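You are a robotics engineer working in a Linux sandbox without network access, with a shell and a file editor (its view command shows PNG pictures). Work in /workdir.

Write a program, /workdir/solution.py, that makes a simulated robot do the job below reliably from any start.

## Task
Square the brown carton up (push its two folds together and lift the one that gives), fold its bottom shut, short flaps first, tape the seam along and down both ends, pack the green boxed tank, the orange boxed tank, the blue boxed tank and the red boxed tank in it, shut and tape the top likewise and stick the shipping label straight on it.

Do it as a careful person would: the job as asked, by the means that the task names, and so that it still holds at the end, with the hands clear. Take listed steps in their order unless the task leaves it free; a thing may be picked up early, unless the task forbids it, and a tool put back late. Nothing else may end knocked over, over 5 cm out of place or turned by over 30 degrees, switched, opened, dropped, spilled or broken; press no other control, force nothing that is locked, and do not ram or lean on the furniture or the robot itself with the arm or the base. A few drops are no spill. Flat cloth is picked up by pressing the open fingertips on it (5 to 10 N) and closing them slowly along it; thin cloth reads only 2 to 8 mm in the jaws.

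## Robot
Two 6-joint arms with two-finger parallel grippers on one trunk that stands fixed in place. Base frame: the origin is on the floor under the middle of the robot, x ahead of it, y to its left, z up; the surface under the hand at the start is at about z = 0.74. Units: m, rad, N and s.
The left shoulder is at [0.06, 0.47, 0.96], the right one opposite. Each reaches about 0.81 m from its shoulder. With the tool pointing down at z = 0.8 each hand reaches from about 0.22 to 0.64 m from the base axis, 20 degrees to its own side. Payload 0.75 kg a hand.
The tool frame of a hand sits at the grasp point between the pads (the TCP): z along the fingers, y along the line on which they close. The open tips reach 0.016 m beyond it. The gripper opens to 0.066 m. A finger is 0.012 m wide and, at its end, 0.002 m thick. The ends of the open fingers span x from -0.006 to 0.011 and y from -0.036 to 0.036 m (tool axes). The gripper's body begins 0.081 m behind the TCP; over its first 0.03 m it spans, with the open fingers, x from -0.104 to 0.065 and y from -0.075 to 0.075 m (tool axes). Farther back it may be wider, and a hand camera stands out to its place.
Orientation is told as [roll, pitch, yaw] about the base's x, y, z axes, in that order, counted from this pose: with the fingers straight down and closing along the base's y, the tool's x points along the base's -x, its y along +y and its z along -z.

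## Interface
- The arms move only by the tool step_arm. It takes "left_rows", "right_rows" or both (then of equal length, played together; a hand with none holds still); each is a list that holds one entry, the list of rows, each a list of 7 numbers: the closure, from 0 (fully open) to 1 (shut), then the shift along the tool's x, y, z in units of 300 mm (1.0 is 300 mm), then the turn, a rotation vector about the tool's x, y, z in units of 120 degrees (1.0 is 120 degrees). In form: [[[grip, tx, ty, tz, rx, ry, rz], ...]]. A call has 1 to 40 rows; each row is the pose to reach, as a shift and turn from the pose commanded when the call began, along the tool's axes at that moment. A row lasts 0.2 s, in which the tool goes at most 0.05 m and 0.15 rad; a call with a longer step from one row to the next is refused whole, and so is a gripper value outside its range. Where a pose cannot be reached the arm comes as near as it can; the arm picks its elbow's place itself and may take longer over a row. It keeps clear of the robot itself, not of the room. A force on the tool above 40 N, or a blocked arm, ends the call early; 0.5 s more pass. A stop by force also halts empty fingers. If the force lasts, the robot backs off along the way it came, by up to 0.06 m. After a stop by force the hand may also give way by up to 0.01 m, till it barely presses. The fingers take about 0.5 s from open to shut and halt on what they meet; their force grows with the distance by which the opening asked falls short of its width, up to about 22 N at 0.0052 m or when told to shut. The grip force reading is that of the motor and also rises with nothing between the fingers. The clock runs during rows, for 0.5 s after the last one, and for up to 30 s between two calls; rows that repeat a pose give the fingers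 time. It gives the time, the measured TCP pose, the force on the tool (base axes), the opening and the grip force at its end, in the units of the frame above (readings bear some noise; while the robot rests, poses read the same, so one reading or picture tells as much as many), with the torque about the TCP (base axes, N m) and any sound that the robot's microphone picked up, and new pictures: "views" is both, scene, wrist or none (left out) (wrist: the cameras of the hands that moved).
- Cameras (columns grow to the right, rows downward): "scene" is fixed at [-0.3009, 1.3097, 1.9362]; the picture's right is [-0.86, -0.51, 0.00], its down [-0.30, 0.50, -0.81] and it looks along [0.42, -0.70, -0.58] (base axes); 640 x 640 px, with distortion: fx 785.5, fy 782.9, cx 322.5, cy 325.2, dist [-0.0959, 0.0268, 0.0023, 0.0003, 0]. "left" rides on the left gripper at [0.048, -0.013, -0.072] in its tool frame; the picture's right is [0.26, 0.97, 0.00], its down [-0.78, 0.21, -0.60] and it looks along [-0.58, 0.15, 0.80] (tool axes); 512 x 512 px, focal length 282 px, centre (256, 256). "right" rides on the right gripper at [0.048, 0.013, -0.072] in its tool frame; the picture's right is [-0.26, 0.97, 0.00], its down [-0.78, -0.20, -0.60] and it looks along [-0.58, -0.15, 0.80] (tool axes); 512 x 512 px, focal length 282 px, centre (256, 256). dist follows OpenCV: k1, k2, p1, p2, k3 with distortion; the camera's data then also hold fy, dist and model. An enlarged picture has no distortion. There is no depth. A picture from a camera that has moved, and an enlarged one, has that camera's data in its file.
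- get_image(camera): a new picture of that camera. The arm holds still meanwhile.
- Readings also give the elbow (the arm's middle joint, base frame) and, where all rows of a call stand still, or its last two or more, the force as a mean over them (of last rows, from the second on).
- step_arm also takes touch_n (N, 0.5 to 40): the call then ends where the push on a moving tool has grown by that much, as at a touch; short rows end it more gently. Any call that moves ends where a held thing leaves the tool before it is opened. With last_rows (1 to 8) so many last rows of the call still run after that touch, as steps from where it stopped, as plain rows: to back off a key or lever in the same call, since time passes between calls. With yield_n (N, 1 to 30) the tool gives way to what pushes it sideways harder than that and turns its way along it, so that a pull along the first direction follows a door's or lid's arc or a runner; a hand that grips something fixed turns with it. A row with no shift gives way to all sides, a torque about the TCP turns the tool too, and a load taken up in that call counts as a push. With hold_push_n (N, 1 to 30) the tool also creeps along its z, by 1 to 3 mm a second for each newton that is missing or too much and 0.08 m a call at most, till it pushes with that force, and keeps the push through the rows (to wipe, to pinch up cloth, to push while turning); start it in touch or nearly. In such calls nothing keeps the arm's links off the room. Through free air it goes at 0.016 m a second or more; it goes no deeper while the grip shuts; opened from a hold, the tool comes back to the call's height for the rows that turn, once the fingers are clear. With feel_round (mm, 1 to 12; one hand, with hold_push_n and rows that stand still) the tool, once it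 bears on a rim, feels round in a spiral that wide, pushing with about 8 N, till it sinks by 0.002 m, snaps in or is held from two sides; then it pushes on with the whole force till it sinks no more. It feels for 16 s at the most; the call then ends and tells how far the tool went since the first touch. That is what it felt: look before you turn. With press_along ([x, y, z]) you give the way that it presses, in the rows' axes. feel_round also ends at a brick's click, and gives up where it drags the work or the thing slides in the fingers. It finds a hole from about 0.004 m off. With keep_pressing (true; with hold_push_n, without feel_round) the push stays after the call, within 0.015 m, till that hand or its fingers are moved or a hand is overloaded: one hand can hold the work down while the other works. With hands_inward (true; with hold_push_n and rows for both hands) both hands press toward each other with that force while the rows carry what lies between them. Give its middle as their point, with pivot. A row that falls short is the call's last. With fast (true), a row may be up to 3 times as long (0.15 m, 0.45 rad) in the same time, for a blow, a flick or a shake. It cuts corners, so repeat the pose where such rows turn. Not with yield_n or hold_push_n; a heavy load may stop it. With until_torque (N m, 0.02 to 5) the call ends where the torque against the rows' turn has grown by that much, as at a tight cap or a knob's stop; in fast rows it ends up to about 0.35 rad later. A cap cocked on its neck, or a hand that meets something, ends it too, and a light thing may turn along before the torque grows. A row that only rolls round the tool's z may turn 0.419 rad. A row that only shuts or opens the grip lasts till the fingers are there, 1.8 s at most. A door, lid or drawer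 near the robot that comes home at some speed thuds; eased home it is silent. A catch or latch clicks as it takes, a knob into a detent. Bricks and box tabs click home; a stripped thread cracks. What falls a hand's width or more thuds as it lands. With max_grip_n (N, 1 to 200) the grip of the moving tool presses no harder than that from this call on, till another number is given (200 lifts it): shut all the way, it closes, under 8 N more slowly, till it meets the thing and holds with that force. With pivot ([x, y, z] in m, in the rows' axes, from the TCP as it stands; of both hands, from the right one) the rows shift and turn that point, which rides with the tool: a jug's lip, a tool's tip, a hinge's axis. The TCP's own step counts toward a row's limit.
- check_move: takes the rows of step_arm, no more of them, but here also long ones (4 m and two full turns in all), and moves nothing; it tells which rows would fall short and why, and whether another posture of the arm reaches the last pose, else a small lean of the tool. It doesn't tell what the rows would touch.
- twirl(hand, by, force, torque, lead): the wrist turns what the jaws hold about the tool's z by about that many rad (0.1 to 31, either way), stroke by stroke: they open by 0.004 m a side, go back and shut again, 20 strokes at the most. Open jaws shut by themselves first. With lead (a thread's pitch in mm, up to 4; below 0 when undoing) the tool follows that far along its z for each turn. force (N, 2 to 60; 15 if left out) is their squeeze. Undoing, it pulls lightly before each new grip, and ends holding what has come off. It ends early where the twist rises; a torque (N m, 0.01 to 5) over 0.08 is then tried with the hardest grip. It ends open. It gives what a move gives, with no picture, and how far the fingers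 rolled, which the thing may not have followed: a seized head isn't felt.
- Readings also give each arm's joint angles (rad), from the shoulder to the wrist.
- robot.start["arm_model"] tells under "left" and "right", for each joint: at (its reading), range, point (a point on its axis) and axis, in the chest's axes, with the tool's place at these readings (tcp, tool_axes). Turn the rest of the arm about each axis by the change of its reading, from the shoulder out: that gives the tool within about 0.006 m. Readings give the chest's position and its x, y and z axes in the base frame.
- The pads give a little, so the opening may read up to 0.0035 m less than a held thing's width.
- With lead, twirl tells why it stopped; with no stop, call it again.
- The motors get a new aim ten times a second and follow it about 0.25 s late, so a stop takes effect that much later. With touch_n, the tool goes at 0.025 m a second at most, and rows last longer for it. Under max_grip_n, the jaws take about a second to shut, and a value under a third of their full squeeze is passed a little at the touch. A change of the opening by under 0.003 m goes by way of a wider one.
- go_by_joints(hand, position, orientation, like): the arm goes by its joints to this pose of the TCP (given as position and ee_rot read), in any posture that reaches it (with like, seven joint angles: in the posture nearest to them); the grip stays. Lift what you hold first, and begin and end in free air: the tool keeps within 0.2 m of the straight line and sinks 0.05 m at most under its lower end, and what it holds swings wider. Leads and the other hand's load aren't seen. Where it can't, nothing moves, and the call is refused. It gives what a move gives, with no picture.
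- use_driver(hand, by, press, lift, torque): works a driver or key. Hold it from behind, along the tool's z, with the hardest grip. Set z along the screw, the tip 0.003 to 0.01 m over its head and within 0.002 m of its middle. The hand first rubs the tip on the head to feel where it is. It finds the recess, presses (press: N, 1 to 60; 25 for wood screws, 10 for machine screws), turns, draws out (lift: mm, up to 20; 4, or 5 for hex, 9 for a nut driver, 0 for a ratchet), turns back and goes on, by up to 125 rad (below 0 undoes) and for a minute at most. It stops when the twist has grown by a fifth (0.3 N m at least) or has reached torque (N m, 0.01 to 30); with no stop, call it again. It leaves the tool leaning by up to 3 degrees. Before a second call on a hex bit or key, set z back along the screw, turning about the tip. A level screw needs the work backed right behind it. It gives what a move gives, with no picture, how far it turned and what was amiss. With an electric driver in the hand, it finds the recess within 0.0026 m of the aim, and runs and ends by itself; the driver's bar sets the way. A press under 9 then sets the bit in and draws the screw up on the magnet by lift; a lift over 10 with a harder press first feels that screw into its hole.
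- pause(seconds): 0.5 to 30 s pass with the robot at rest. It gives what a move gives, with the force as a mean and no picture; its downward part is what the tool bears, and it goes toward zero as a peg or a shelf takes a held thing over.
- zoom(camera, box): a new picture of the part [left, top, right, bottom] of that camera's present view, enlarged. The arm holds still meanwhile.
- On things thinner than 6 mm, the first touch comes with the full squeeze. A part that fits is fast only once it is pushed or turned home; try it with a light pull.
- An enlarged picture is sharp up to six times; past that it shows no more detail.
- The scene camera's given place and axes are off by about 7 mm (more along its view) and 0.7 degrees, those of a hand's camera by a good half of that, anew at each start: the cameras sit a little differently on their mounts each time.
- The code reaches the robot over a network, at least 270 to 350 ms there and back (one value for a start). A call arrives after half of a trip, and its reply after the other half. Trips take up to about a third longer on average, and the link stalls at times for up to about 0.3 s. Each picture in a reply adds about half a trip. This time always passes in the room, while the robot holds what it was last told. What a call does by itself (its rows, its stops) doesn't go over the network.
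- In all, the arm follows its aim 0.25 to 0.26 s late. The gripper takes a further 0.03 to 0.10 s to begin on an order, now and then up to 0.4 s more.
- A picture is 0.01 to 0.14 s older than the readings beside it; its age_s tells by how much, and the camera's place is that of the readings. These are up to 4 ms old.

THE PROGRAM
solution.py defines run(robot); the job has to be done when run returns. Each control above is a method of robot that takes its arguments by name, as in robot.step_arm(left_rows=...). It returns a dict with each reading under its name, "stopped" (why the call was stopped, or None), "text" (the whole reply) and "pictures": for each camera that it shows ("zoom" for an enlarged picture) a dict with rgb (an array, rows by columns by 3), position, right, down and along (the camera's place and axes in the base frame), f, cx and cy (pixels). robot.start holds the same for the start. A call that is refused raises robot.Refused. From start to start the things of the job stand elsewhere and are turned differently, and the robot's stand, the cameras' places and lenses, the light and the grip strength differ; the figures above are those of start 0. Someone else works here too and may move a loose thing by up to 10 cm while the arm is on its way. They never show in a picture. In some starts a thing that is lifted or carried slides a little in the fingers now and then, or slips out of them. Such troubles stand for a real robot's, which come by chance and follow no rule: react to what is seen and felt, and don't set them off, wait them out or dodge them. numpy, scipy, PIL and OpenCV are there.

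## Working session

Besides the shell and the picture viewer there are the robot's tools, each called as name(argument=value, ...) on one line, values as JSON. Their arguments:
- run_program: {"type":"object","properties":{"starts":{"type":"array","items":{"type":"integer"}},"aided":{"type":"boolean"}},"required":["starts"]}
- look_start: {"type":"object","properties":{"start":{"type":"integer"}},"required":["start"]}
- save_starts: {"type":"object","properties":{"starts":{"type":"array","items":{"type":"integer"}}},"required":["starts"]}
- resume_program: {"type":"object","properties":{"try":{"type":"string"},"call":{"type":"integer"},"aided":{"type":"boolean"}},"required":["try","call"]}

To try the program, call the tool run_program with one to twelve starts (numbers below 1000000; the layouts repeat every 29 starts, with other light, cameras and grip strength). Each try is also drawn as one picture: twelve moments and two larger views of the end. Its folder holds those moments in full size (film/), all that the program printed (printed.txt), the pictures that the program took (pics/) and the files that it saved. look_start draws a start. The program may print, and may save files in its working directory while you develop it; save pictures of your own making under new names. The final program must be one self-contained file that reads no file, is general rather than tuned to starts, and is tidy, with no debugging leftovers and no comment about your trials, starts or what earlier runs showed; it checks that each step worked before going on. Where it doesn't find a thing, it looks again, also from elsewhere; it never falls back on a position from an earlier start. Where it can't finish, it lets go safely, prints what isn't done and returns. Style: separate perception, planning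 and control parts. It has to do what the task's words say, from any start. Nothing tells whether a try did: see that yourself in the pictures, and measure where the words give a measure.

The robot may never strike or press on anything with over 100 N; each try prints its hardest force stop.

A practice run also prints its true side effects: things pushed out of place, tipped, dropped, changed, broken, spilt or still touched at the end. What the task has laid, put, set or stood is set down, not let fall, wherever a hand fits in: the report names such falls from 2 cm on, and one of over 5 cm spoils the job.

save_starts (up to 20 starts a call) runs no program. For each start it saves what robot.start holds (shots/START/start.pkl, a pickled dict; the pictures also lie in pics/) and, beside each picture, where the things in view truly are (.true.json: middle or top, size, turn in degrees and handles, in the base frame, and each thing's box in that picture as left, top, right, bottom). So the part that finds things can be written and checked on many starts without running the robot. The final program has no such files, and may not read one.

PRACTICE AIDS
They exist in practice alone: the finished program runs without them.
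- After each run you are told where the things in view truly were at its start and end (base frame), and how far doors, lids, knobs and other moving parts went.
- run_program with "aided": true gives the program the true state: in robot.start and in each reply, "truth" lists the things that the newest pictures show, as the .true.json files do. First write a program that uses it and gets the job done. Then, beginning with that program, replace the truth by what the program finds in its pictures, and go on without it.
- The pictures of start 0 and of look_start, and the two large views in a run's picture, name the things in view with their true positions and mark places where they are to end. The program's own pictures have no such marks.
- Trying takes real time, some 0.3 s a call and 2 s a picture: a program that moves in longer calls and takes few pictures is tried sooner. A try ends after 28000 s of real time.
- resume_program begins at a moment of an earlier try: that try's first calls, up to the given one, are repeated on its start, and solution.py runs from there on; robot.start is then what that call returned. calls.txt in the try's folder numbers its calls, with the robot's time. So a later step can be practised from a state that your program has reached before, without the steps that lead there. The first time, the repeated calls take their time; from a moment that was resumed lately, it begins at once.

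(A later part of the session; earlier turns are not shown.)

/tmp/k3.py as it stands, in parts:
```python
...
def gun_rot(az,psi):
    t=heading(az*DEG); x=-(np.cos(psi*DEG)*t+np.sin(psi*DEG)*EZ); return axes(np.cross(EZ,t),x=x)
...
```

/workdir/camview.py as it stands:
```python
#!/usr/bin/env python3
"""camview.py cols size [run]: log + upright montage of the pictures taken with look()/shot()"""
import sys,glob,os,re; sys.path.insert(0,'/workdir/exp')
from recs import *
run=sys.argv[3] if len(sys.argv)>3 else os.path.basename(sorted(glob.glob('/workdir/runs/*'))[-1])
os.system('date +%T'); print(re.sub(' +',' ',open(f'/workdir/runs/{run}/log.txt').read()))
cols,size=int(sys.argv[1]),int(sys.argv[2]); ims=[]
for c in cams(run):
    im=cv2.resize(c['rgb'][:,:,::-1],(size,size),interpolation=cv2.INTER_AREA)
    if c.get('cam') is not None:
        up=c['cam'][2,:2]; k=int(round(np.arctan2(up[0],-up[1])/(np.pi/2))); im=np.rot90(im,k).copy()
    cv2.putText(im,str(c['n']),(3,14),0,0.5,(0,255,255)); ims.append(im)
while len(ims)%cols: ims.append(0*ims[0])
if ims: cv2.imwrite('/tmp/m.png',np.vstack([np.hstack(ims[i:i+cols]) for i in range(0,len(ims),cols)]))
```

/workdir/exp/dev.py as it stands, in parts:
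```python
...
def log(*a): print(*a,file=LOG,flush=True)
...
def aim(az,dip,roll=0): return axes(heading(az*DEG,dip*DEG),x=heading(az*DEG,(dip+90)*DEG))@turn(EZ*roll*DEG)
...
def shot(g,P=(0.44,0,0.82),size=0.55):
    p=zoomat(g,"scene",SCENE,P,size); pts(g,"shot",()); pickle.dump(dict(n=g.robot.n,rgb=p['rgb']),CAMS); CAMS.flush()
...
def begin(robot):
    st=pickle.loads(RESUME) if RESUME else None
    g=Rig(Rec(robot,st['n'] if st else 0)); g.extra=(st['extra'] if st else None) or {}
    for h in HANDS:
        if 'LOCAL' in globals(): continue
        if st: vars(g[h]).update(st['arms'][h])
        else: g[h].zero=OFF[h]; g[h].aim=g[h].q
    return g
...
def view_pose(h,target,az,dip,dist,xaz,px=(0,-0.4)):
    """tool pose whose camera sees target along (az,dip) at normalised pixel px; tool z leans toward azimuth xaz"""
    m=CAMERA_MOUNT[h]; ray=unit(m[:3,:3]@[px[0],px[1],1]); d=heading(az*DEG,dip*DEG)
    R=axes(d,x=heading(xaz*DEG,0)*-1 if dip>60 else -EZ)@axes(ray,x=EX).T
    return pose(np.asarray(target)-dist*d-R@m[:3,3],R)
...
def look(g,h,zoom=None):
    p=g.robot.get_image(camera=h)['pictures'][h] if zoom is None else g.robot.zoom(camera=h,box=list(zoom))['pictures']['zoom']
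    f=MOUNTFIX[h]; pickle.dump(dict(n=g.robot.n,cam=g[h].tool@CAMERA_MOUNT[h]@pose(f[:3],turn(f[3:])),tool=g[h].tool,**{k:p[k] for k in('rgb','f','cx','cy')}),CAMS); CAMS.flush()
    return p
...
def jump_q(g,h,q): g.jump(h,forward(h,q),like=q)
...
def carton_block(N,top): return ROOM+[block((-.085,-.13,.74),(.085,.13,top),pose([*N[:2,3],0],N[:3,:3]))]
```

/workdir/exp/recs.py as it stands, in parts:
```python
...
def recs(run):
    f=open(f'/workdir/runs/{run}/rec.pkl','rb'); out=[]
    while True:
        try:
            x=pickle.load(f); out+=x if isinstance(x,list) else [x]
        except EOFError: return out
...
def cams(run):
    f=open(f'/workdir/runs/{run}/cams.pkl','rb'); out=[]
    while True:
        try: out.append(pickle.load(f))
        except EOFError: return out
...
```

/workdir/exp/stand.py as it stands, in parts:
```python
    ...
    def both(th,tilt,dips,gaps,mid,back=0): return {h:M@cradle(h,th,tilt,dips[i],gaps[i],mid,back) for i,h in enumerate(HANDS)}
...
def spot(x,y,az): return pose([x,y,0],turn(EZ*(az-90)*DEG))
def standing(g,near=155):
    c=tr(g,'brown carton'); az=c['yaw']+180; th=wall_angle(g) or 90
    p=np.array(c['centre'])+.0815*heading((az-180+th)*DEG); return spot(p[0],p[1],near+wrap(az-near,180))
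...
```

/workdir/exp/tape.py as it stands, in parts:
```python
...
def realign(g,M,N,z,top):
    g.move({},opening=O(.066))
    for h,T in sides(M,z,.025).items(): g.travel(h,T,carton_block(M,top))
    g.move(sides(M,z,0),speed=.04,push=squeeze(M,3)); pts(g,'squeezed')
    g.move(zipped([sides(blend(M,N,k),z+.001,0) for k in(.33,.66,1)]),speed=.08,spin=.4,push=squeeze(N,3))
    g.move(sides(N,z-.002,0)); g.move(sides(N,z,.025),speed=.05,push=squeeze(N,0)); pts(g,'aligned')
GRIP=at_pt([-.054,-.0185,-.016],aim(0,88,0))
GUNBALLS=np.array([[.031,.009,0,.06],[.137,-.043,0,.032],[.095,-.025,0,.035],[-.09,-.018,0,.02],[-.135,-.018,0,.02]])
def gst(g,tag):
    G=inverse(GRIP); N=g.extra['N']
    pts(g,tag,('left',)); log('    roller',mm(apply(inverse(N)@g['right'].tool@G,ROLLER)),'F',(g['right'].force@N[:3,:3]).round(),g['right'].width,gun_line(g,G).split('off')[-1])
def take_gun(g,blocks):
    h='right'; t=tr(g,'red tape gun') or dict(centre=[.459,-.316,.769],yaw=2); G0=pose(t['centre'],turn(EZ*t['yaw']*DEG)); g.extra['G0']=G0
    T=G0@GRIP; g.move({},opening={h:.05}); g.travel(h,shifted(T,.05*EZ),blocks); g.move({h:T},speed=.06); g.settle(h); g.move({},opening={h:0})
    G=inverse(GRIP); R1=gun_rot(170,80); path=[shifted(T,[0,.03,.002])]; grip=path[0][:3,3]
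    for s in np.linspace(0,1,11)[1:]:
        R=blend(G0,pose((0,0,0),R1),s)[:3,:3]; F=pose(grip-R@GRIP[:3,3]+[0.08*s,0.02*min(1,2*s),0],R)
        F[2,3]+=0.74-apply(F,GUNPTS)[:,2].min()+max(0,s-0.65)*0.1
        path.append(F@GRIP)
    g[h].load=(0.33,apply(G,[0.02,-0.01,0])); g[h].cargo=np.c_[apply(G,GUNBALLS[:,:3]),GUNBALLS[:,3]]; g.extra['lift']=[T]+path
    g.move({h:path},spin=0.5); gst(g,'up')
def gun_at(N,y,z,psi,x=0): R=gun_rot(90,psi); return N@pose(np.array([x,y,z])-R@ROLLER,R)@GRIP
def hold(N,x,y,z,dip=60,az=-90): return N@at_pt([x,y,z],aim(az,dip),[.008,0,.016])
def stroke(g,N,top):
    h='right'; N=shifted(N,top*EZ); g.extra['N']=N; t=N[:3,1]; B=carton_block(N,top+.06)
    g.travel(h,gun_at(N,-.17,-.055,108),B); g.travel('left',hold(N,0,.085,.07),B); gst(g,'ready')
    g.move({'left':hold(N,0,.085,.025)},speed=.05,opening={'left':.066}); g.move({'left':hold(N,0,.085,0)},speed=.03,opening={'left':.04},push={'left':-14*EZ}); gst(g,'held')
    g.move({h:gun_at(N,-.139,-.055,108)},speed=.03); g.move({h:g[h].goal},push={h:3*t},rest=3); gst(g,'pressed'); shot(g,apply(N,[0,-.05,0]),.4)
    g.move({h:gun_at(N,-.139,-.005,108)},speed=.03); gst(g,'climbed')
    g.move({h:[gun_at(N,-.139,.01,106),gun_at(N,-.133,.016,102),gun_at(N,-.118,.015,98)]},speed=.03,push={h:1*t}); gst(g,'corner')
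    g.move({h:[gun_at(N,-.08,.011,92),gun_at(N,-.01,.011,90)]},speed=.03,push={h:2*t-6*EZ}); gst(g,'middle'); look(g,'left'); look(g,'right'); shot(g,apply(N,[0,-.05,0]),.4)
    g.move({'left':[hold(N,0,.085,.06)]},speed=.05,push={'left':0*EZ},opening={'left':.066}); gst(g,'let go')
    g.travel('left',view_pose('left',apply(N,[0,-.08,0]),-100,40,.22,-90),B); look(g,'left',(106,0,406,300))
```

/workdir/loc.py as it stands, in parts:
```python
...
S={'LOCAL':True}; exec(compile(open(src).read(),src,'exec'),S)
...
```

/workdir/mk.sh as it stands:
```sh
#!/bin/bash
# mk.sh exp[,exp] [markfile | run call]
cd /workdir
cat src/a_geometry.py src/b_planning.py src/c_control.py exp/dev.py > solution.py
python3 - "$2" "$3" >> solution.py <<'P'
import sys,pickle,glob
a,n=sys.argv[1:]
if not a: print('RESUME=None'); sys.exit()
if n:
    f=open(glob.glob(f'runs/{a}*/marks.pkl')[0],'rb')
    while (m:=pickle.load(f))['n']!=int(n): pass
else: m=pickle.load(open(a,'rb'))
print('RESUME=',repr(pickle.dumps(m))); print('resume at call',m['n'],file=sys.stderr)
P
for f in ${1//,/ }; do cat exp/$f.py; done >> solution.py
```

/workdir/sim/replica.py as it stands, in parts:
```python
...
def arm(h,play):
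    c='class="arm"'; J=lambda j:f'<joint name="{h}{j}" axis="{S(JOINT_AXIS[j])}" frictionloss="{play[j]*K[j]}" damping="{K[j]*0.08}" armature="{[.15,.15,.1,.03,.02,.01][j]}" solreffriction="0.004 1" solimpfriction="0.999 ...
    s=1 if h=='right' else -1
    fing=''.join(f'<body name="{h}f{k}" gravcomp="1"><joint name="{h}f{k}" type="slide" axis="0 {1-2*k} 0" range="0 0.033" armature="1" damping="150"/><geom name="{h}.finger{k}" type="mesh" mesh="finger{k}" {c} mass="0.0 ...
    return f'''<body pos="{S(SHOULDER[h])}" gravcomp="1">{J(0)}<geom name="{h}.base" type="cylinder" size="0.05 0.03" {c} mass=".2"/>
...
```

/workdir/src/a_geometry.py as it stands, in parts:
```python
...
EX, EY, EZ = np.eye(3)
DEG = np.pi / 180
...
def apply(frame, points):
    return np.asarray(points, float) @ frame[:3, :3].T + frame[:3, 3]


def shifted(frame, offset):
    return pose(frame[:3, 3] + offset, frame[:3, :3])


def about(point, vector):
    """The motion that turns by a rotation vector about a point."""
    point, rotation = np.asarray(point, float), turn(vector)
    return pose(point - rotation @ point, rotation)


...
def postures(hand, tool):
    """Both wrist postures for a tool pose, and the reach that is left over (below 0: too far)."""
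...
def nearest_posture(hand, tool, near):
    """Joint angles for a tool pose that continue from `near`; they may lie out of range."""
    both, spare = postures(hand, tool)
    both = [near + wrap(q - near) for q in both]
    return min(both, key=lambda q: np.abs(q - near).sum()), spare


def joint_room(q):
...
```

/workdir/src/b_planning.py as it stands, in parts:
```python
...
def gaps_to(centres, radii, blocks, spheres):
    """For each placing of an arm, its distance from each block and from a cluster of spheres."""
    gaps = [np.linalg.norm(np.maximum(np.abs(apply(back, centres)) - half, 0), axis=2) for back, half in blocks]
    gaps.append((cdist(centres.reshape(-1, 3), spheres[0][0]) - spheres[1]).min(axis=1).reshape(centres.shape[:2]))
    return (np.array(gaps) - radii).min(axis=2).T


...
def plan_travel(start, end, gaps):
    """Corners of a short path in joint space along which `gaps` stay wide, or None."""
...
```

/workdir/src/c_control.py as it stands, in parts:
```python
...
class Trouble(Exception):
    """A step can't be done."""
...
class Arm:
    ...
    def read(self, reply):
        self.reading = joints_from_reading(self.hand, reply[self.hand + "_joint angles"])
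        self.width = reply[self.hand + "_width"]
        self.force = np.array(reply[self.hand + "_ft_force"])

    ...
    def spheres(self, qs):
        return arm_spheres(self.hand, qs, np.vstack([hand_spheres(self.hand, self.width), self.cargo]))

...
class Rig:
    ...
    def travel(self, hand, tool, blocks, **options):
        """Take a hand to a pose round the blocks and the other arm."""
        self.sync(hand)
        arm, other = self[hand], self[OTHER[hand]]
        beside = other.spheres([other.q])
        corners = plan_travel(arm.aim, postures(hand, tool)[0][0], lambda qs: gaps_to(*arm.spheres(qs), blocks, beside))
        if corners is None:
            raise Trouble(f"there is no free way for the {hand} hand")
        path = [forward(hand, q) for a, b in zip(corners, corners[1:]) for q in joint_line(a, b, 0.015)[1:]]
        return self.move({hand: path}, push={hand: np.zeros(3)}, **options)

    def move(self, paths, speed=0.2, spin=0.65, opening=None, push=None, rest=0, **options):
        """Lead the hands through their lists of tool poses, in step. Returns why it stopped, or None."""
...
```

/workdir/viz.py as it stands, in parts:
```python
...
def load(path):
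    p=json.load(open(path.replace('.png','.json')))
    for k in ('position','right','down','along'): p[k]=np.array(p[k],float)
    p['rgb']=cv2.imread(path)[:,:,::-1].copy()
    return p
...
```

View /tmp/m.png

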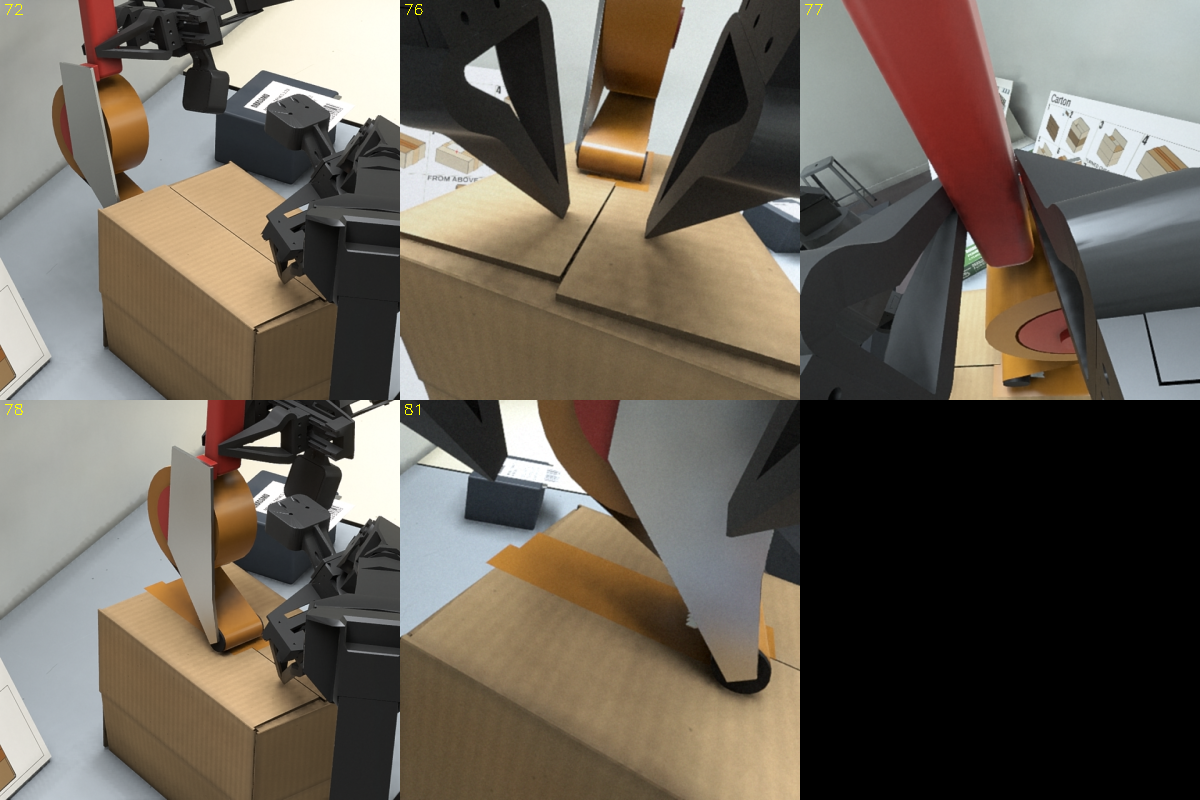

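```bash
cd /workdir && cat exp/recs.py | head -30; python3 - <<'E'
import sys; sys.path.insert(0,'exp')
from recs import *
import pickle
f=open('runs/040_start0/rec.pkl','rb')
try:
  while 1:
    d=pickle.load(f)
    if d['n']==75: print(d['text'][:700]); print([k for k in d]); print(d.get('sound'), d.get('heard'))
    if d['n']==81: print([{k:v for k,v in t.items() if k!='box'} for t in d['truth'] if 'flap' not in t['name'] and 'wall' not in t['name']])
except EOFError: pass
c=[c for c in cams('040_start0')]
a=[x for x in c if x['n']==81][0]; b=[x for x in c if x['n']==78][0]
print(a['rgb'].shape,b['rgb'].shape)
cv2.imwrite('/tmp/m.png',np.hstack([cv2.resize(np.rot90(a['rgb'],2)[:,:,::-1],(700,700)),cv2.resize(b['rgb'][:,:,::-1],(1400,1400))[400:1100,300:1000]]))
E
```

```text
import pickle,numpy as np
exec(open('/workdir/src/a_geometry.py').read()); exec(open('/workdir/src/b_planning.py').read()); exec(open('/workdir/src/c_control.py').read())
np.set_printoptions(precision=4,suppress=True,linewidth=200)
def recs(run):
    f=open(f'/workdir/runs/{run}/rec.pkl','rb'); out=[]
    while True:
        try:
            x=pickle.load(f); out+=x if isinstance(x,list) else [x]
        except EOFError: return out
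def with_commands(run):
    cmd={h:None for h in HANDS}
    for r in recs(run):
        a=r.get('args',{}); moved=[]
        if 'cmd' in r and 'tag' in r:
            if r.get('stopped'): return
            if r['tag'] in('move','joints'): r['n']=0; yield r,r['cmd'],list(HANDS)
            continue
        if r.get('call')=='go_by_joints':
            cmd[a['hand']]=pose(a['position'],rotation_from_reading(a['orientation'])); moved=[a['hand']]
        elif r.get('call')=='step_arm':
            for h in HANDS:
                if h+'_rows' in a:
                    row=np.array(a[h+'_rows'][0][-1]); moved.append(h)
                    if cmd[h] is not None: cmd[h]=cmd[h]@pose(row[1:4]*.3,turn(row[4:]*120*DEG))
                    if r.get('stopped') or 'hold_push_n' in a: cmd[h]=None
            if 'back' in r['text']: cmd={h:None for h in HANDS}
        yield r,dict(cmd),moved
def cams(run):
    f=open(f'/workdir/runs/{run}/cams.pkl','rb'); out=[]
    while True:
time: 182.6
left_position: [0.3155, 0.001, 0.9429]
left_ee_rot: [0.005, -0.544, -0.391]
left_ft_force: [-0.7, -1.2, 18.7]
left_wrist_torque: [-0.17, 0.22, 0.01]
left_width: 0.0394
left_grasp_force: 0.0
left_joint angles: [1.216, 0.414, 0.0, 1.487, -0.503, 0.92, 1.07]
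left_elbow: [0.121, 0.306, 1.211]
right_position: [0.4316, -0.0258, 1.122]
right_ee_rot: [0.497, 1.506, -1.421]
right_ft_force: [5.5, 3.2, 1.8]
right_wrist_torque: [0.21, 0.18, 0.0]
right_width: 0.0218
right_grasp_force: 22.1
right_joint angles: [0.702, 0.201, 0.0, 1.742, 2.059, 0.597, 0.937]
right_elbow: [0.15, -0.394, 1.242]
right joints allow a turn about the tool's z of: [2.094, -4.014]
chest position: [-0.0002, 0.0, 0.9599]
['stopped', 'text', 'time', 'left_position', 'left_ee_rot', 'left_ft_force', 'left_wrist_torque', 'left_width', 'left_grasp_force', 'left_joint angles', 'left_elbow', 'right_position', 'right_ee_rot', 'right_ft_force', 'right_wrist_torque', 'right_width', 'right_grasp_force', 'right_joint angles', 'right_elbow', "right joints allow a turn about the tool's z of", 'chest position', 'chest axes', 'heard', 'truth', 'n', 'call', 'args', 'wall', 'pics']
None rip, rip, rip
[{'name': 'brown carton', 'centre': [0.434, 0.055, 0.871], 'size': [0.25, 0.101, 0.004], 'yaw': 158.0, 'tilt': 90, 'foot_top_z': [0.82, 0.921]}, {'name': 'boxed tank', 'centre': [0.35, 0.275, 0.761], 'size': [0.115, 0.052, 0.042], 'yaw': 3.0, 'tilt': 0, 'foot_top_z': [0.74, 0.782]}, {'name': 'brown carton inside', 'top': [0.403, -0.021, 0.916], 'size': [0.238, 0.148], 'yaw': 158.0}, {'name': 'boxed tank', 'centre': [0.32, 0.394, 0.761], 'size': [0.115, 0.052, 0.042], 'yaw': 75.0, 'tilt': 0, 'foot_top_z': [0.74, 0.782]}, {'name': 'boxed tank', 'centre': [0.482, 0.33, 0.761], 'size': [0.115, 0.052, 0.042], 'yaw': 173.0, 'tilt': 0, 'foot_top_z': [0.74, 0.782]}, {'name': 'boxed tank', 'centre': [0.459, 0.461, 0.761], 'size': [0.115, 0.052, 0.042], 'yaw': 29.0, 'tilt': 0, 'foot_top_z': [0.74, 0.782]}, {'name': 'shipping label', 'centre': [0.555, -0.45, 0.815], 'size': [0.076, 0.114, 0.0],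 'yaw': -90.0, 'tilt': 0, 'foot_top_z': [0.814, 0.816]}, {'name': 'red tape gun', 'centre': [0.449, -0.033, 1.076], 'size': [0.307, 0.125, 0.058], 'yaw': 112.0, 'tilt': 91, 'foot_top_z': [0.92, 1.231], 'handles': [[0.434, -0.03, 1.17]]}]
(512, 512, 3) (640, 640, 3)
```

View /tmp/m.png

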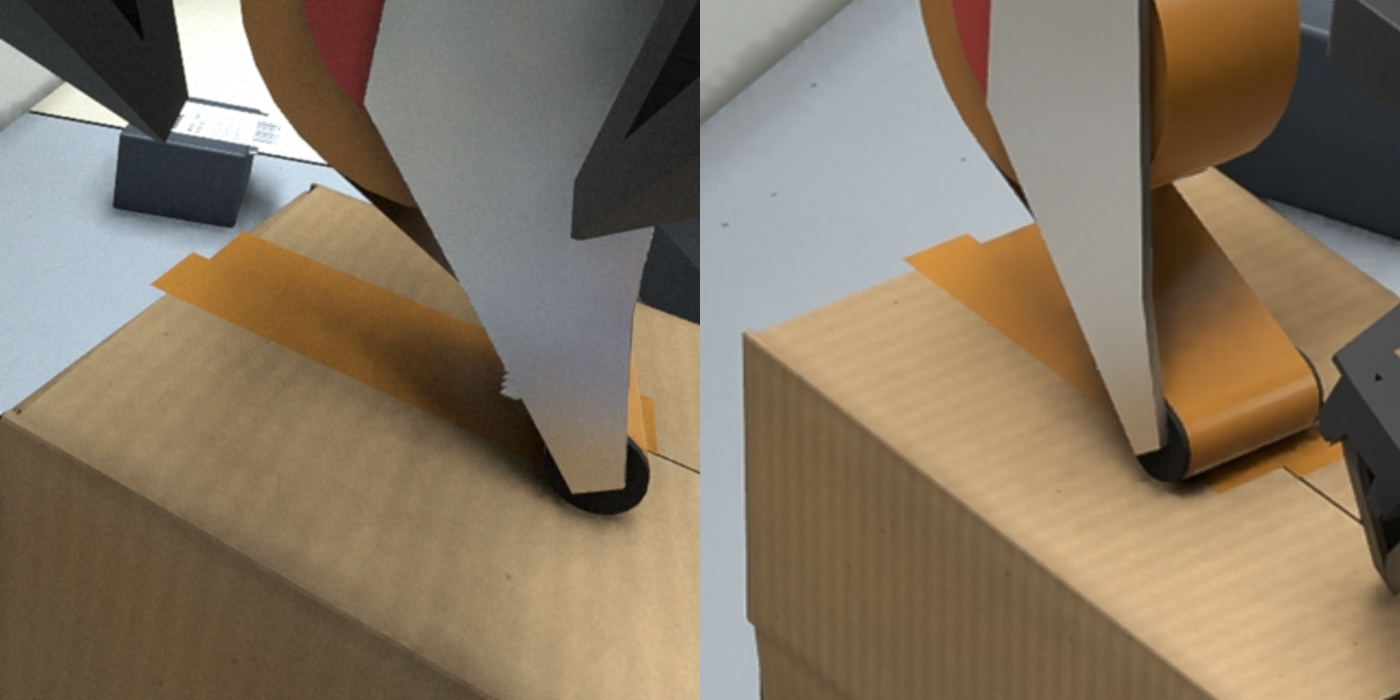

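```bash
cd /workdir && cat > exp/s3.py <<'E'
def run(robot):
  g=begin(robot); h='right'
  try:
    N=g.extra['N']; B=carton_block(N,.93); t=N[:3,1]
    g.travel('left',view_pose('left',apply(N,[0,-.128,-.04]),-135,35,.17,-90),B); look(g,'left',(106,0,406,300))
    g.travel('left',view_pose('left',apply(N,[0,0.0,.01]),-105,12,.2,-90),B)
    L=lambda: look(g,'left',(156,43,356,243))
    g.move({h:gun_at(N,0,.03,90)},speed=.03,push={h:0*t}); gst(g,'lift'); L()
    g.move({h:gun_at(N,0.02,.06,90)},speed=.03); gst(g,'lift2'); L()
    g.move({h:gun_at(N,0.03,.012,110)},speed=.03,push={h:-3*EZ}); gst(g,'down'); L()
    g.move({h:[gun_at(N,0.03,.012,a) for a in(120,130,138)]},spin=.3); gst(g,'138')
    g.move({h:[gun_at(N,0.03,.015,148)]},spin=.3); gst(g,'148'); L()
    g.move({h:[gun_at(N,0.04,.05,140)]},spin=.3,push={h:0*t}); gst(g,'off'); L()
  except Exception: log(traceback.format_exc(limit=-2))
E
./mk.sh stand,tape,s3 040 79
```

```text
resume at call 79
```

resume_program(try="040_start0", call=79, aided=true)

```text
start 0: the program ran to its end; ended at 210 s after 14 calls; force stops 0; side effects: tape gun is still touched; picture: runs/041_start0/film.png
truly, at the start (base frame, m): brown carton middle [0.44, 0.07, 0.742], turned -90.0 degrees; boxed tank middle [0.35, 0.275, 0.761], turned 3.0 degrees; brown carton inside top [0.395, 0.07, 0.823], turned -90.0 degrees; boxed tank middle [0.32, 0.394, 0.761], turned 75.0 degrees; boxed tank middle [0.482, 0.33, 0.761], turned 173.0 degrees; boxed tank middle [0.459, 0.461, 0.761], turned 29.0 degrees; shipping label middle [0.555, -0.45, 0.815], turned -90.0 degrees; brown carton back bottom flap middle [0.349, -0.09, 0.751], turned to 0.0 degrees (shut 90.0, open 0.0); brown carton front bottom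 flap middle [0.349, 0.07, 0.742], turned to 0.0 degrees (shut 90.0, open 0.0); brown carton left bottom flap middle [0.353, 0.115, 0.748], turned to 0.0 degrees (shut 90.0, open 0.0); brown carton back wall middle [0.44, -0.09, 0.751], turned to 178.0 degrees (shut 90.0, open 0.0); brown carton left wall middle [0.44, 0.115, 0.748], turned to 2.0 degrees (shut 90.0, open 0.0); brown carton back top flap middle [0.531, -0.09, 0.751], turned to 0.0 degrees (shut 90.0, open 0.0); brown carton front top flap middle [0.531, 0.07, 0.742], turned to 0.0 degrees (shut 90.0, open 0.0); brown carton left top flap middle [0.527, 0.115, 0.748], turned to 0.0 degrees (shut 90.0, open 0.0); spray mask middle [0.375, 0.62, 0.754], turned -89.0 degrees
truly, at the end (base frame, m): brown carton middle [0.434, 0.052, 0.871], turned 157.0 degrees; boxed tank middle [0.35, 0.275, 0.761], turned 3.0 degrees; brown carton inside top [0.403, -0.023, 0.916], turned 157.0 degrees; boxed tank middle [0.32, 0.394, 0.761], turned 75.0 degrees; boxed tank middle [0.482, 0.33, 0.761], turned 173.0 degrees; boxed tank middle [0.459, 0.461, 0.761], turned 29.0 degrees; shipping label middle [0.555, -0.45, 0.815], turned -90.0 degrees; red tape gun middle [0.495, -0.055, 1.026], turned 161.0 degrees; brown carton front bottom flap middle [0.419, 0.015, 0.922], turned to 90.0 degrees (shut 90.0, open 0.0); brown carton right bottom flap middle [0.32, 0.01, 0.918], turned to 90.0 degrees (shut 90.0, open 0.0); brown carton left bottom flap middle [0.48, -0.054, 0.918], turned to 90.0 degrees (shut 90.0, open 0.0); brown carton back bottom flap middle [0.381, -0.058, 0.922], turned to 90.3 degrees (shut 90.0, open 0.0); brown carton right wall middle [0.283, 0.027, 0.871], turned to 87.6 degrees (shut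 90.0, open 0.0); brown carton front top flap middle [0.433, 0.048, 0.78], turned to 6.2 degrees (shut 90.0, open 0.0); brown carton back wall middle [0.365, -0.096, 0.871], turned to 92.4 degrees (shut 90.0, open 0.0); brown carton right top flap middle [0.283, 0.027, 0.784], turned to -0.0 degrees (shut 90.0, open 0.0)
truly, parts that move: brown carton back bottom flap turns from 90 (shut) to 0 (open) degrees: 0 at the start, 0 to 90.3 on the way, 90.3 at the end; brown carton front bottom flap turns from 90 (shut) to 0 (open) degrees: 0 at the start, 0 to 90.1 on the way, 90 at the end; brown carton left bottom flap turns from 90 (shut) to 0 (open) degrees: 0 at the start, 0 to 90 on the way, 90 at the end; brown carton back wall turns from 90 (shut) to 0 (open) degrees: 178 at the start, 92.4 to 178 on the way, 92.4 at the end; brown carton left wall turns from 90 (shut) to 0 (open) degrees: 2 at the start, 2 to 2 on the way, 2 at the end; brown carton back top flap turns from 90 (shut) to 0 (open) degrees: 0 at the start, 0 to 3.4 on the way, 3.4 at the end; brown carton front top flap turns from 90 (shut) to 0 (open) degrees: 0 at the start, 0 to 7.5 on the way, 6.2 at the end; brown carton left top flap turns from 90 (shut) to 0 (open) degrees: 0 at the start, 0 to 0 on the way, 0 at the end
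```

```bash
cd /workdir && ./camview.py 3 400
```

```text
01:51:33
83 196s lift th 87.6 90 90 90 90 | 7 - - 0 [435 54 871] 157.0 90 l[432 70 977] F[ 6 -3 0]
 roller [ 0 1 26] F [ 1. -0. -8.] 0.0218 c[-1 -1 -3] h[-2 2 1]
85 198s lift2 th 87.6 90 90 90 90 | 7 - - 0 [435 54 871] 157.0 90 l[432 70 977] F[ 6 -3 0]
 roller [ 0 20 56] F [ 2. -1. -8.] 0.0218 c[-2 -2 -3] h[-2 1 0]
87 203s down th 87.6 90 90 90 90 | 7 - - 0 [435 54 871] 157.0 90 l[432 70 977] F[ 5 -2 -1]
 roller [-3 33 7] F [-5. 2. -0.] 0.0218 c[-2 -2 -3] h[-2 0 0]
89 206s 138 th 87.6 90 90 90 90 | 8 - - 0 [435 54 871] 157.0 90 l[432 71 977] F[ 4 -2 -1]
 roller [ 1 29 25] F [-4. 4. 5.] 0.0218 c[-3 -2 -2] h[-3 0 -2]
90 207s 148 th 87.6 90 90 90 90 | 6 0 - - [435 53 871] 157.0 90 l[432 71 977] F[ 5 -2 -1]
 roller [ 6 21 44] F [-2. -1. 10.] 0.0221 c[-3 -3 0] h[-4 1 -3]
92 209s off th 87.6 90 90 90 90 | 6 - - 0 [434 52 871] 157.0 90 l[432 71 977] F[ 4 -2 -2]
 roller [ 0 43 48] F [ 6. -4. -6.] 0.0218 c[-3 -1 -1] h[-3 0 -3]
```

View /tmp/m.png

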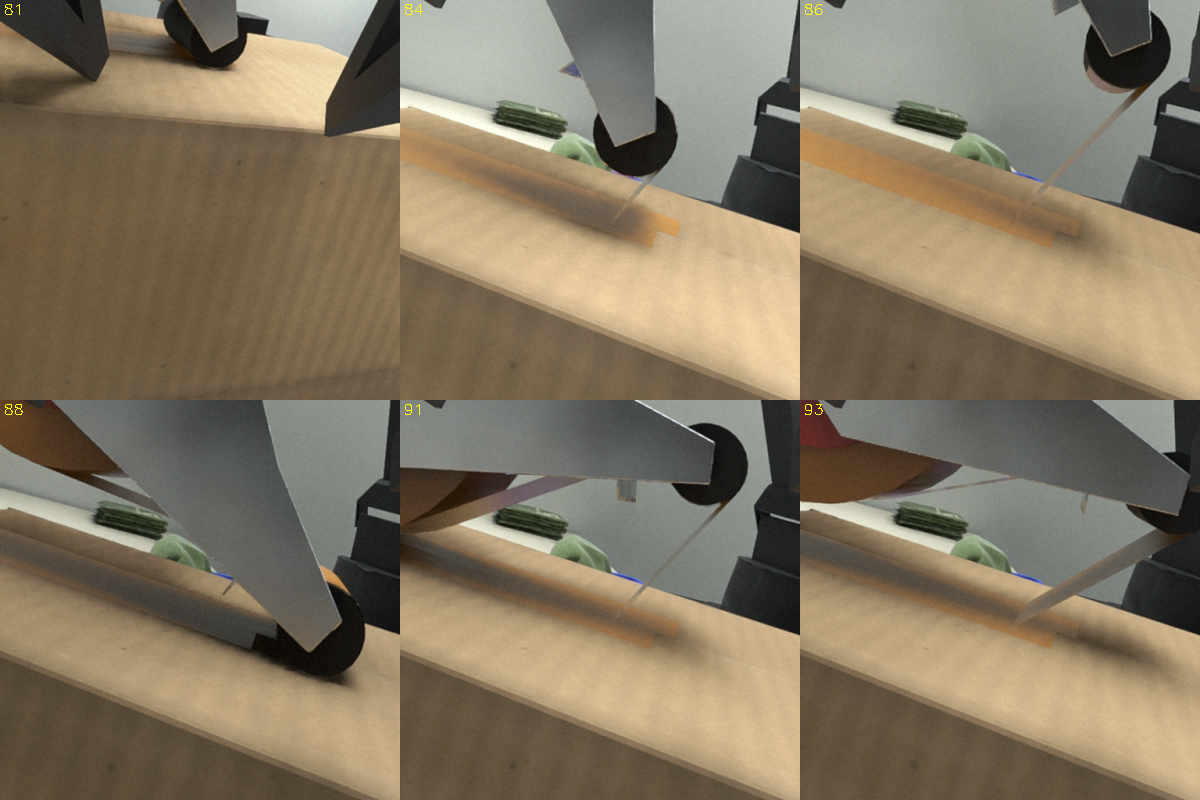

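```bash
cd /workdir && python3 - <<'E'
import sys,glob,os; sys.path.insert(0,'exp')
from recs import *
for r in sorted(os.listdir('runs')):
    if os.path.exists(f'runs/{r}/rec.pkl'):
        h=[(d.get('n'),d['heard']) for d in recs(r) if isinstance(d,dict) and d.get('heard')]
        if h: print(r,h)
E
./camview.py 3 400 023_start0 >/dev/null
```

```text
040_start0 [(75, 'rip, rip, rip')]
```

View /tmp/m.png

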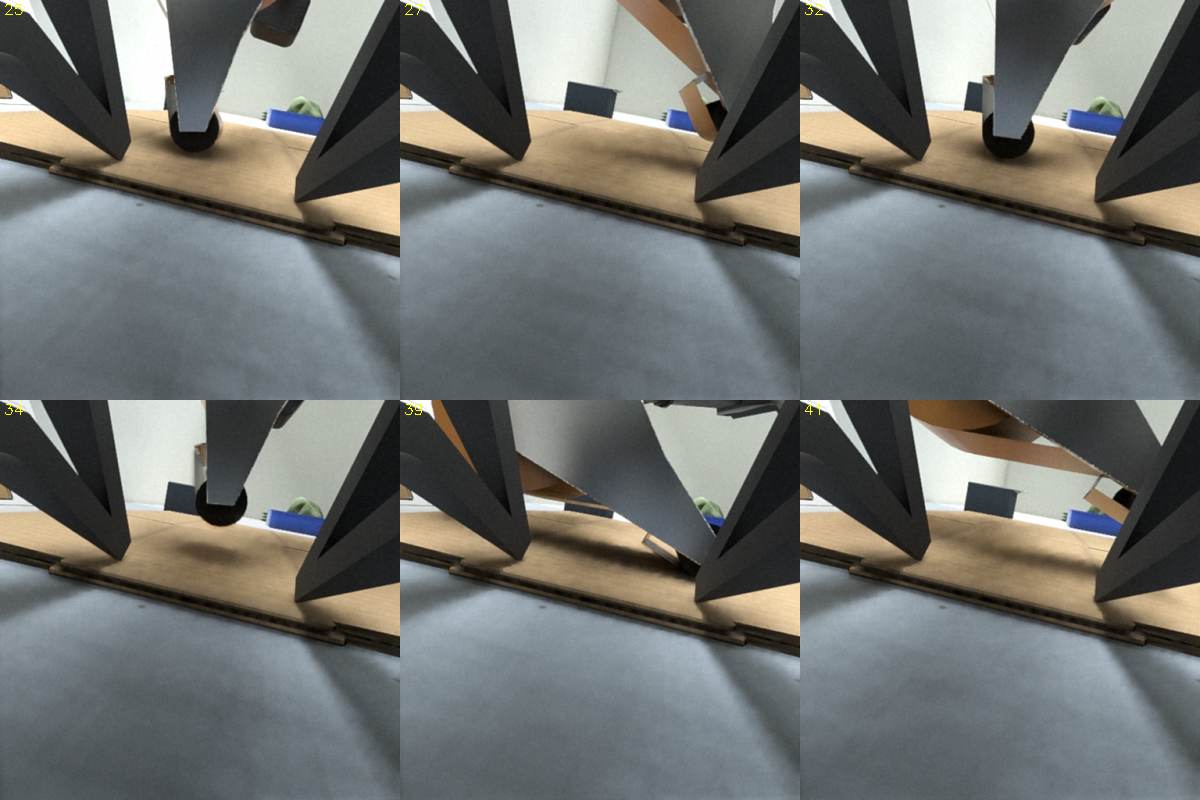

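```bash
cd /workdir && cat > exp/s3.py <<'E'
def run(robot):
  g=begin(robot); h='right'
  try:
    N=g.extra['N']; B=carton_block(N,.93); t=N[:3,1]
    V=about(apply(N,[0,-.26,0]),EZ*35*DEG)@gun_at(N,-.26,-.07,80); V=shifted(V,-.09*N[:3,0])
    def see():
        g.move({h:[shifted(g[h].goal,-.05*t)]},speed=.05,push={h:0*t}); shot(g,apply(N,[0,-.13,0]),.25)
        g.move({h:V}); look(g,h,(106,0,512,406))
    see()
    for psi,f,z0,z1 in((135,6,-.04,-.01),):
        g.move({h:gun_at(N,-.17,z0,psi)}); g.move({h:gun_at(N,-.139,z0,psi)},speed=.03); g.move({h:g[h].goal},push={h:f*t},rest=3); gst(g,'pressed')
        g.move({h:gun_at(N,-.139,z1,psi)},speed=.03); gst(g,'climbed'); see()
  except Exception: log(traceback.format_exc(limit=-2))
E
sed -i 's/((135,6,/((122,6,/' exp/s3.py; sed -i 's/look(g,h,(106,0,512,406))/look(g,h)/' exp/s3.py
./mk.sh stand,tape,s3 040 73
```

```text
resume at call 73
```

resume_program(try="040_start0", call=73, aided=true)

```text
start 0: the program ran to its end; ended at 193 s after 12 calls; force stops 0; side effects: order carton back bottom is still touched; order carton front bottom is still touched; tape gun is still touched; picture: runs/042_start0/film.png
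truly, at the start (base frame, m): brown carton middle [0.44, 0.07, 0.742], turned -90.0 degrees; boxed tank middle [0.35, 0.275, 0.761], turned 3.0 degrees; brown carton inside top [0.395, 0.07, 0.823], turned -90.0 degrees; boxed tank middle [0.32, 0.394, 0.761], turned 75.0 degrees; boxed tank middle [0.482, 0.33, 0.761], turned 173.0 degrees; boxed tank middle [0.459, 0.461, 0.761], turned 29.0 degrees; shipping label middle [0.555, -0.45, 0.815], turned -90.0 degrees; brown carton back bottom flap middle [0.349, -0.09, 0.751], turned to 0.0 degrees (shut 90.0, open 0.0); brown carton front bottom flap middle [0.349, 0.07, 0.742], turned to 0.0 degrees (shut 90.0, open 0.0); brown carton left bottom flap middle [0.353, 0.115, 0.748], turned to 0.0 degrees (shut 90.0, open 0.0); brown carton back wall middle [0.44, -0.09, 0.751], turned to 178.0 degrees (shut 90.0, open 0.0); brown carton left wall middle [0.44, 0.115, 0.748], turned to 2.0 degrees (shut 90.0, open 0.0); brown carton back top flap middle [0.531, -0.09, 0.751], turned to 0.0 degrees (shut 90.0, open 0.0); brown carton front top flap middle [0.531, 0.07, 0.742], turned to 0.0 degrees (shut 90.0, open 0.0); brown carton left top flap middle [0.527, 0.115, 0.748], turned to 0.0 degrees (shut 90.0, open 0.0); spray mask middle [0.375, 0.62, 0.754], turned -89.0 degrees
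truly, at the end (base frame, m): brown carton middle [0.436, 0.057, 0.871], turned 158.0 degrees; boxed tank middle [0.35, 0.275, 0.761], turned 3.0 degrees; brown carton inside top [0.404, -0.018, 0.916], turned 158.0 degrees; boxed tank middle [0.32, 0.394, 0.761], turned 75.0 degrees; boxed tank middle [0.482, 0.33, 0.761], turned 173.0 degrees; boxed tank middle [0.459, 0.461, 0.761], turned 29.0 degrees; shipping label middle [0.555, -0.45, 0.815], turned -90.0 degrees; brown carton right bottom flap middle [0.321, 0.015, 0.918], turned to 90.0 degrees (shut 90.0, open 0.0); red tape gun middle [0.63, -0.188, 0.997], turned 33.0 degrees; brown carton right wall middle [0.284, 0.031, 0.871], turned to 87.6 degrees (shut 90.0, open 0.0); brown carton back bottom flap middle [0.383, -0.054, 0.922], turned to 90.3 degrees (shut 90.0, open 0.0); brown carton front bottom flap middle [0.42, 0.02, 0.922], turned to 90.0 degrees (shut 90.0, open 0.0); brown carton back wall middle [0.367, -0.091, 0.871], turned to 92.4 degrees (shut 90.0, open 0.0); brown carton right top flap middle [0.284, 0.031, 0.784], turned to -0.0 degrees (shut 90.0, open 0.0); brown carton left bottom flap middle [0.482, -0.048, 0.918], turned to 90.0 degrees (shut 90.0, open 0.0); brown carton back top flap middle [0.367, -0.091, 0.78], turned to 1.2 degrees (shut 90.0, open 0.0)
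truly, parts that move: brown carton back bottom flap turns from 90 (shut) to 0 (open) degrees: 0 at the start, 0 to 90.3 on the way, 90.3 at the end; brown carton front bottom flap turns from 90 (shut) to 0 (open) degrees: 0 at the start, 0 to 90 on the way, 90 at the end; brown carton left bottom flap turns from 90 (shut) to 0 (open) degrees: 0 at the start, 0 to 90 on the way, 90 at the end; brown carton back wall turns from 90 (shut) to 0 (open) degrees: 178 at the start, 92.4 to 178 on the way, 92.4 at the end; brown carton left wall turns from 90 (shut) to 0 (open) degrees: 2 at the start, 2 to 2 on the way, 2 at the end; brown carton back top flap turns from 90 (shut) to 0 (open) degrees: 0 at the start, 0 to 1.2 on the way, 1.2 at the end; brown carton front top flap turns from 90 (shut) to 0 (open) degrees: 0 at the start, 0 to 7 on the way, 7 at the end; brown carton left top flap turns from 90 (shut) to 0 (open) degrees: 0 at the start, 0 to 0 on the way, 0 at the end
```

```bash
cd /workdir && ./camview.py 2 450
```

```text
01:56:03
75 176s shot th 87.6 90 90 90 90 | - - 1 0 [436 57 871] 158.0 90
80 185s pressed th 87.6 90 90 90 90 | - - 1 0 [436 57 871] 158.0 90 l[325 10 925] F[ 0 0 19]
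 roller [ 5 -120 -49] F [ 5. -9. -8.] 0.0238 c[-4 6 -6] h[ 0 -7 0]
81 187s climbed th 87.6 90 90 90 90 | - - 1 0 [436 57 871] 158.0 90 l[325 10 925] F[ 0 0 19]
 roller [ 5 -118 -18] F [-0. -5. -8.] 0.0238 c[-3 8 -5] h[ 0 -5 1]
83 190s shot th 87.6 90 90 90 90 | - - 1 0 [436 57 871] 158.0 90
```

View /tmp/m.png

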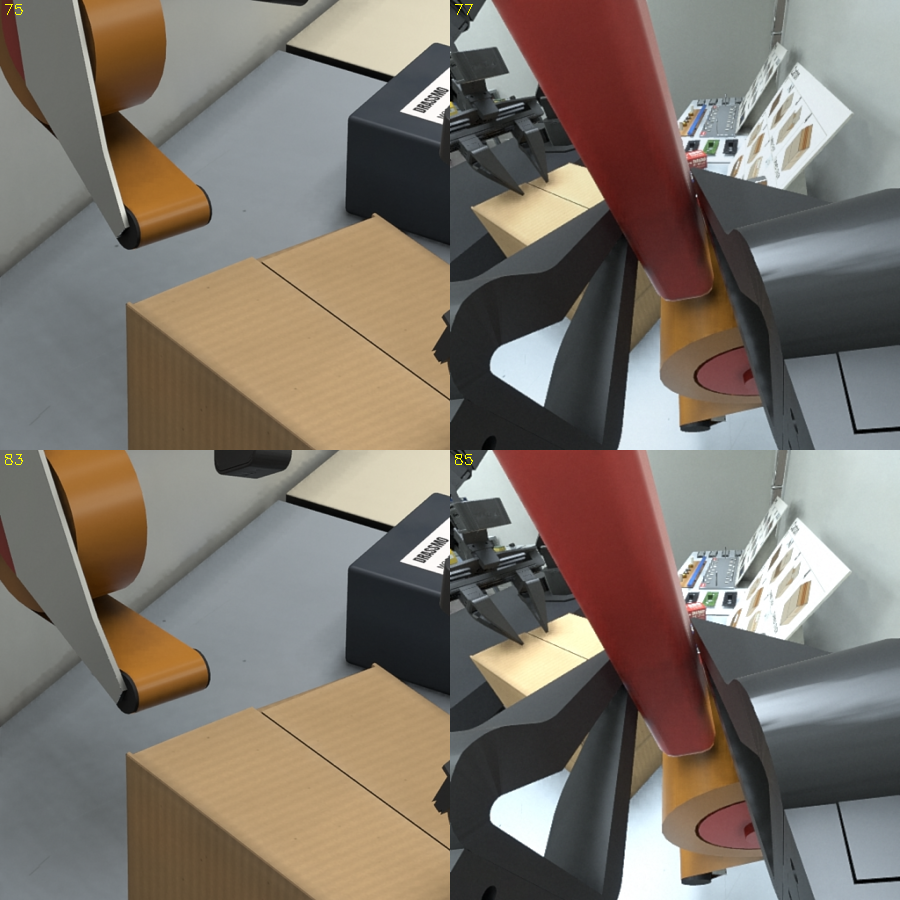

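```bash
cd /workdir && python3 - <<'E'
s=open('src/c_control.py').read()
s=s.replace("corners = plan_travel(arm.aim, postures(hand, tool)[0][0], lambda qs: gaps_to(*arm.spheres(qs), blocks, beside))",
"""both, spare = postures(hand, tool)
        if spare < 0:
            raise Trouble(f"the {hand} hand can't reach where it has to go")
        end = both[int(arm.aim[4] < 0)]
        corners = plan_travel(arm.aim, end, lambda qs: gaps_to(*arm.spheres(qs), blocks, beside))""")
open('src/c_control.py','w').write(s)
s=open('exp/tape.py').read()
s=s.replace("aim(0,88,0))","aim(0,90,180))").replace("R1=gun_rot(170,80)","R1=gun_rot(150,80)")
s=s[:s.index('def stroke')]+'''
def flip(g,h):
    q=g[h].aim.copy(); q[4]=np.sign(q[4])*.2; jump_q(g,h,q)
    s=-np.sign(q[3])*np.pi; jump_q(g,h,q*[1,1,1,1,-1,1]+[0,0,0,s,0,-s]); log('flip',(q/DEG).round(),(g[h].aim/DEG).round())
def stroke(g,N,top):
    h='right'; N=shifted(N,top*EZ); g.extra['N']=N; t=N[:3,1]; B=carton_block(N,top+.06); S=lambda y:shot(g,apply(N,[0,y,0]),.25)
    g.travel(h,gun_at(N,-.17,-.05,160),B); g.travel('left',hold(N,-.003,.085,.07),B); gst(g,'ready')
    g.move({'left':hold(N,-.003,.085,.025)},speed=.05,opening={'left':.066}); g.move({'left':hold(N,0,.085,0)},speed=.03,opening={'left':.04},push={'left':-14*EZ}); gst(g,'held')
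    g.move({h:gun_at(N,-.139,-.05,160)},speed=.03); g.move({h:g[h].goal},push={h:9*t},rest=3); gst(g,'pressed')
    g.move({h:gun_at(N,-.139,-.005,160)},speed=.03); gst(g,'climbed')
    g.move({h:[gun_at(N,-.139,.01,150),gun_at(N,-.135,.02,125),gun_at(N,-.12,.018,98)]},speed=.03,push={h:1*t}); gst(g,'corner'); S(-.12)
    g.move({h:[gun_at(N,-.11,.011,92),gun_at(N,-.01,.011,90)]},speed=.03,push={h:2*t-6*EZ}); gst(g,'middle'); S(-.1)
    g.move({'left':[hold(N,0,.085,.04)]},speed=.05,push={'left':0*EZ},opening={'left':.066})
    g.travel('left',hold(N,.062,0.02,.02,50,-160),carton_block(N,top)); g.move({'left':hold(N,.062,0.02,0,50,-160)},speed=.03,push={'left':-10*EZ}); gst(g,'side')
    g.move({h:[gun_at(N,.06,.011,80),gun_at(N,.124,.011,65)]},speed=.03); gst(g,'end'); S(.12)
    g.move({h:[gun_at(N,.135,.008,45),gun_at(N,.141,-.003,20)]},speed=.03,push={h:-2*t}); gst(g,'round')
    g.move({h:[gun_at(N,.139,-.05,15)]},speed=.03,push={h:-7*t}); gst(g,'down'); S(.12)
    g.move({h:[gun_at(N,.15,-.05,40),gun_at(N,.15,-.05,75)]},speed=.03,push={h:0*t}); gst(g,'cut')
    g.move({h:[gun_at(N,.19,-.05,65)]},speed=.05); gst(g,'off'); S(.12)
'''
open('exp/tape.py','w').write(s)
E
cat > exp/s3.py <<'E'
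def run(robot):
  g=begin(robot)
  try:
    N=spot(.43,-.06,140); realign(g,standing(g),N,.885,.98); N=standing(g); g.extra['N']=N; log(N[:2,3])
    take_gun(g,carton_block(N,.98)); g.move({'right':shifted(g['right'].goal,[0,-.06,.2])}); flip(g,'right'); stroke(g,N,.925)
  except Exception: log(traceback.format_exc(limit=-2))
E
./mk.sh stand,tape,s3 039 60 && ./loc.py 0 'at=(.401,-.021,-21,90,90)' 'flaps=[88,89,88,89]' taped=4 t=30:95:8 n=250 2>&1 | grep -v "^[0-9]" | tail -24
```

```text
[ 0.4219 -0.0538]
 roller [-150 -191 785] F [ 0. 0. -3.] 0.022 c[ 1 -1 -4] h[1 0 2]
flip [ -9. -4. 109. 96. 11. -116.] [ -9. -4. 109. -84. -11. 64.]
 roller [ 1 -169 -50] F [ 0. 0. -3.] 0.022 c[ 1 0 -5] h[1 1 2]
 roller [ 1 -169 -50] F [ 0. 0. -3.] 0.022 c[ 1 1 -4] h[1 1 2]
 roller [ -2 -145 -56] F [ -0. -10. -3.] 0.022 c[ 0 1 -4] h[0 1 2]
 roller [ 0 -132 -20] F [ 0. -8. -4.] 0.0272 c[-6 9 -3] h[-1 -6 1]
 roller [ 1 -113 17] F [ 0. 0. -3.] 0.022 c[-3 0 -3] h[-3 0 1]
 roller [ 0 -3 9] F [ 0. -1. 2.] 0.022 c[-4 -1 -2] h[-3 0 0]
 roller [ 0 -1 9] F [ 0. -1. 2.] 0.022 c[-3 -1 -2] h[-4 0 0]
 roller [-10 137 -7] F [ 0. 0. -3.] 0.022 c[-4 -1 -1] h[-4 0 0]
 roller [ 1 131 -2] F [ 0. 0. -3.] 0.022 c[-4 -1 -1] h[-4 -1 0]
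 roller [ 1 127 -54] F [-0. 4. -3.] 0.022 c[-5 -1 -4] h[-5 -1 1]
 roller [ 0 150 -52] F [ 0. 0. -3.] 0.022 c[-5 0 -4] h[-4 0 1]
 roller [ 0 192 -50] F [ 0. 0. -3.] 0.022 c[-4 0 -4] h[-4 0 1]
CONTACTS feeder~gun.roller@30.1-31.9 carton~gun.roller@54.1-100.0
MOVED carton 29 gun 509 label 7
sim 110s wall 17sresume at call 60
```

```bash
cd /workdir && sed -i 's/R1=gun_rot(150,80)/R1=gun_rot(180,80)/; s/0.02\*min(1,2\*s)/0.01*min(1,2*s)/' exp/tape.py && sed -i "s/shifted(g\['right'\].goal,\[0,-.06,.2\])/gun_at(spot(.5,-.33,140),0,.98,90)/" exp/s3.py && ./mk.sh stand,tape,s3 039 60
```

```text
resume at call 60
```

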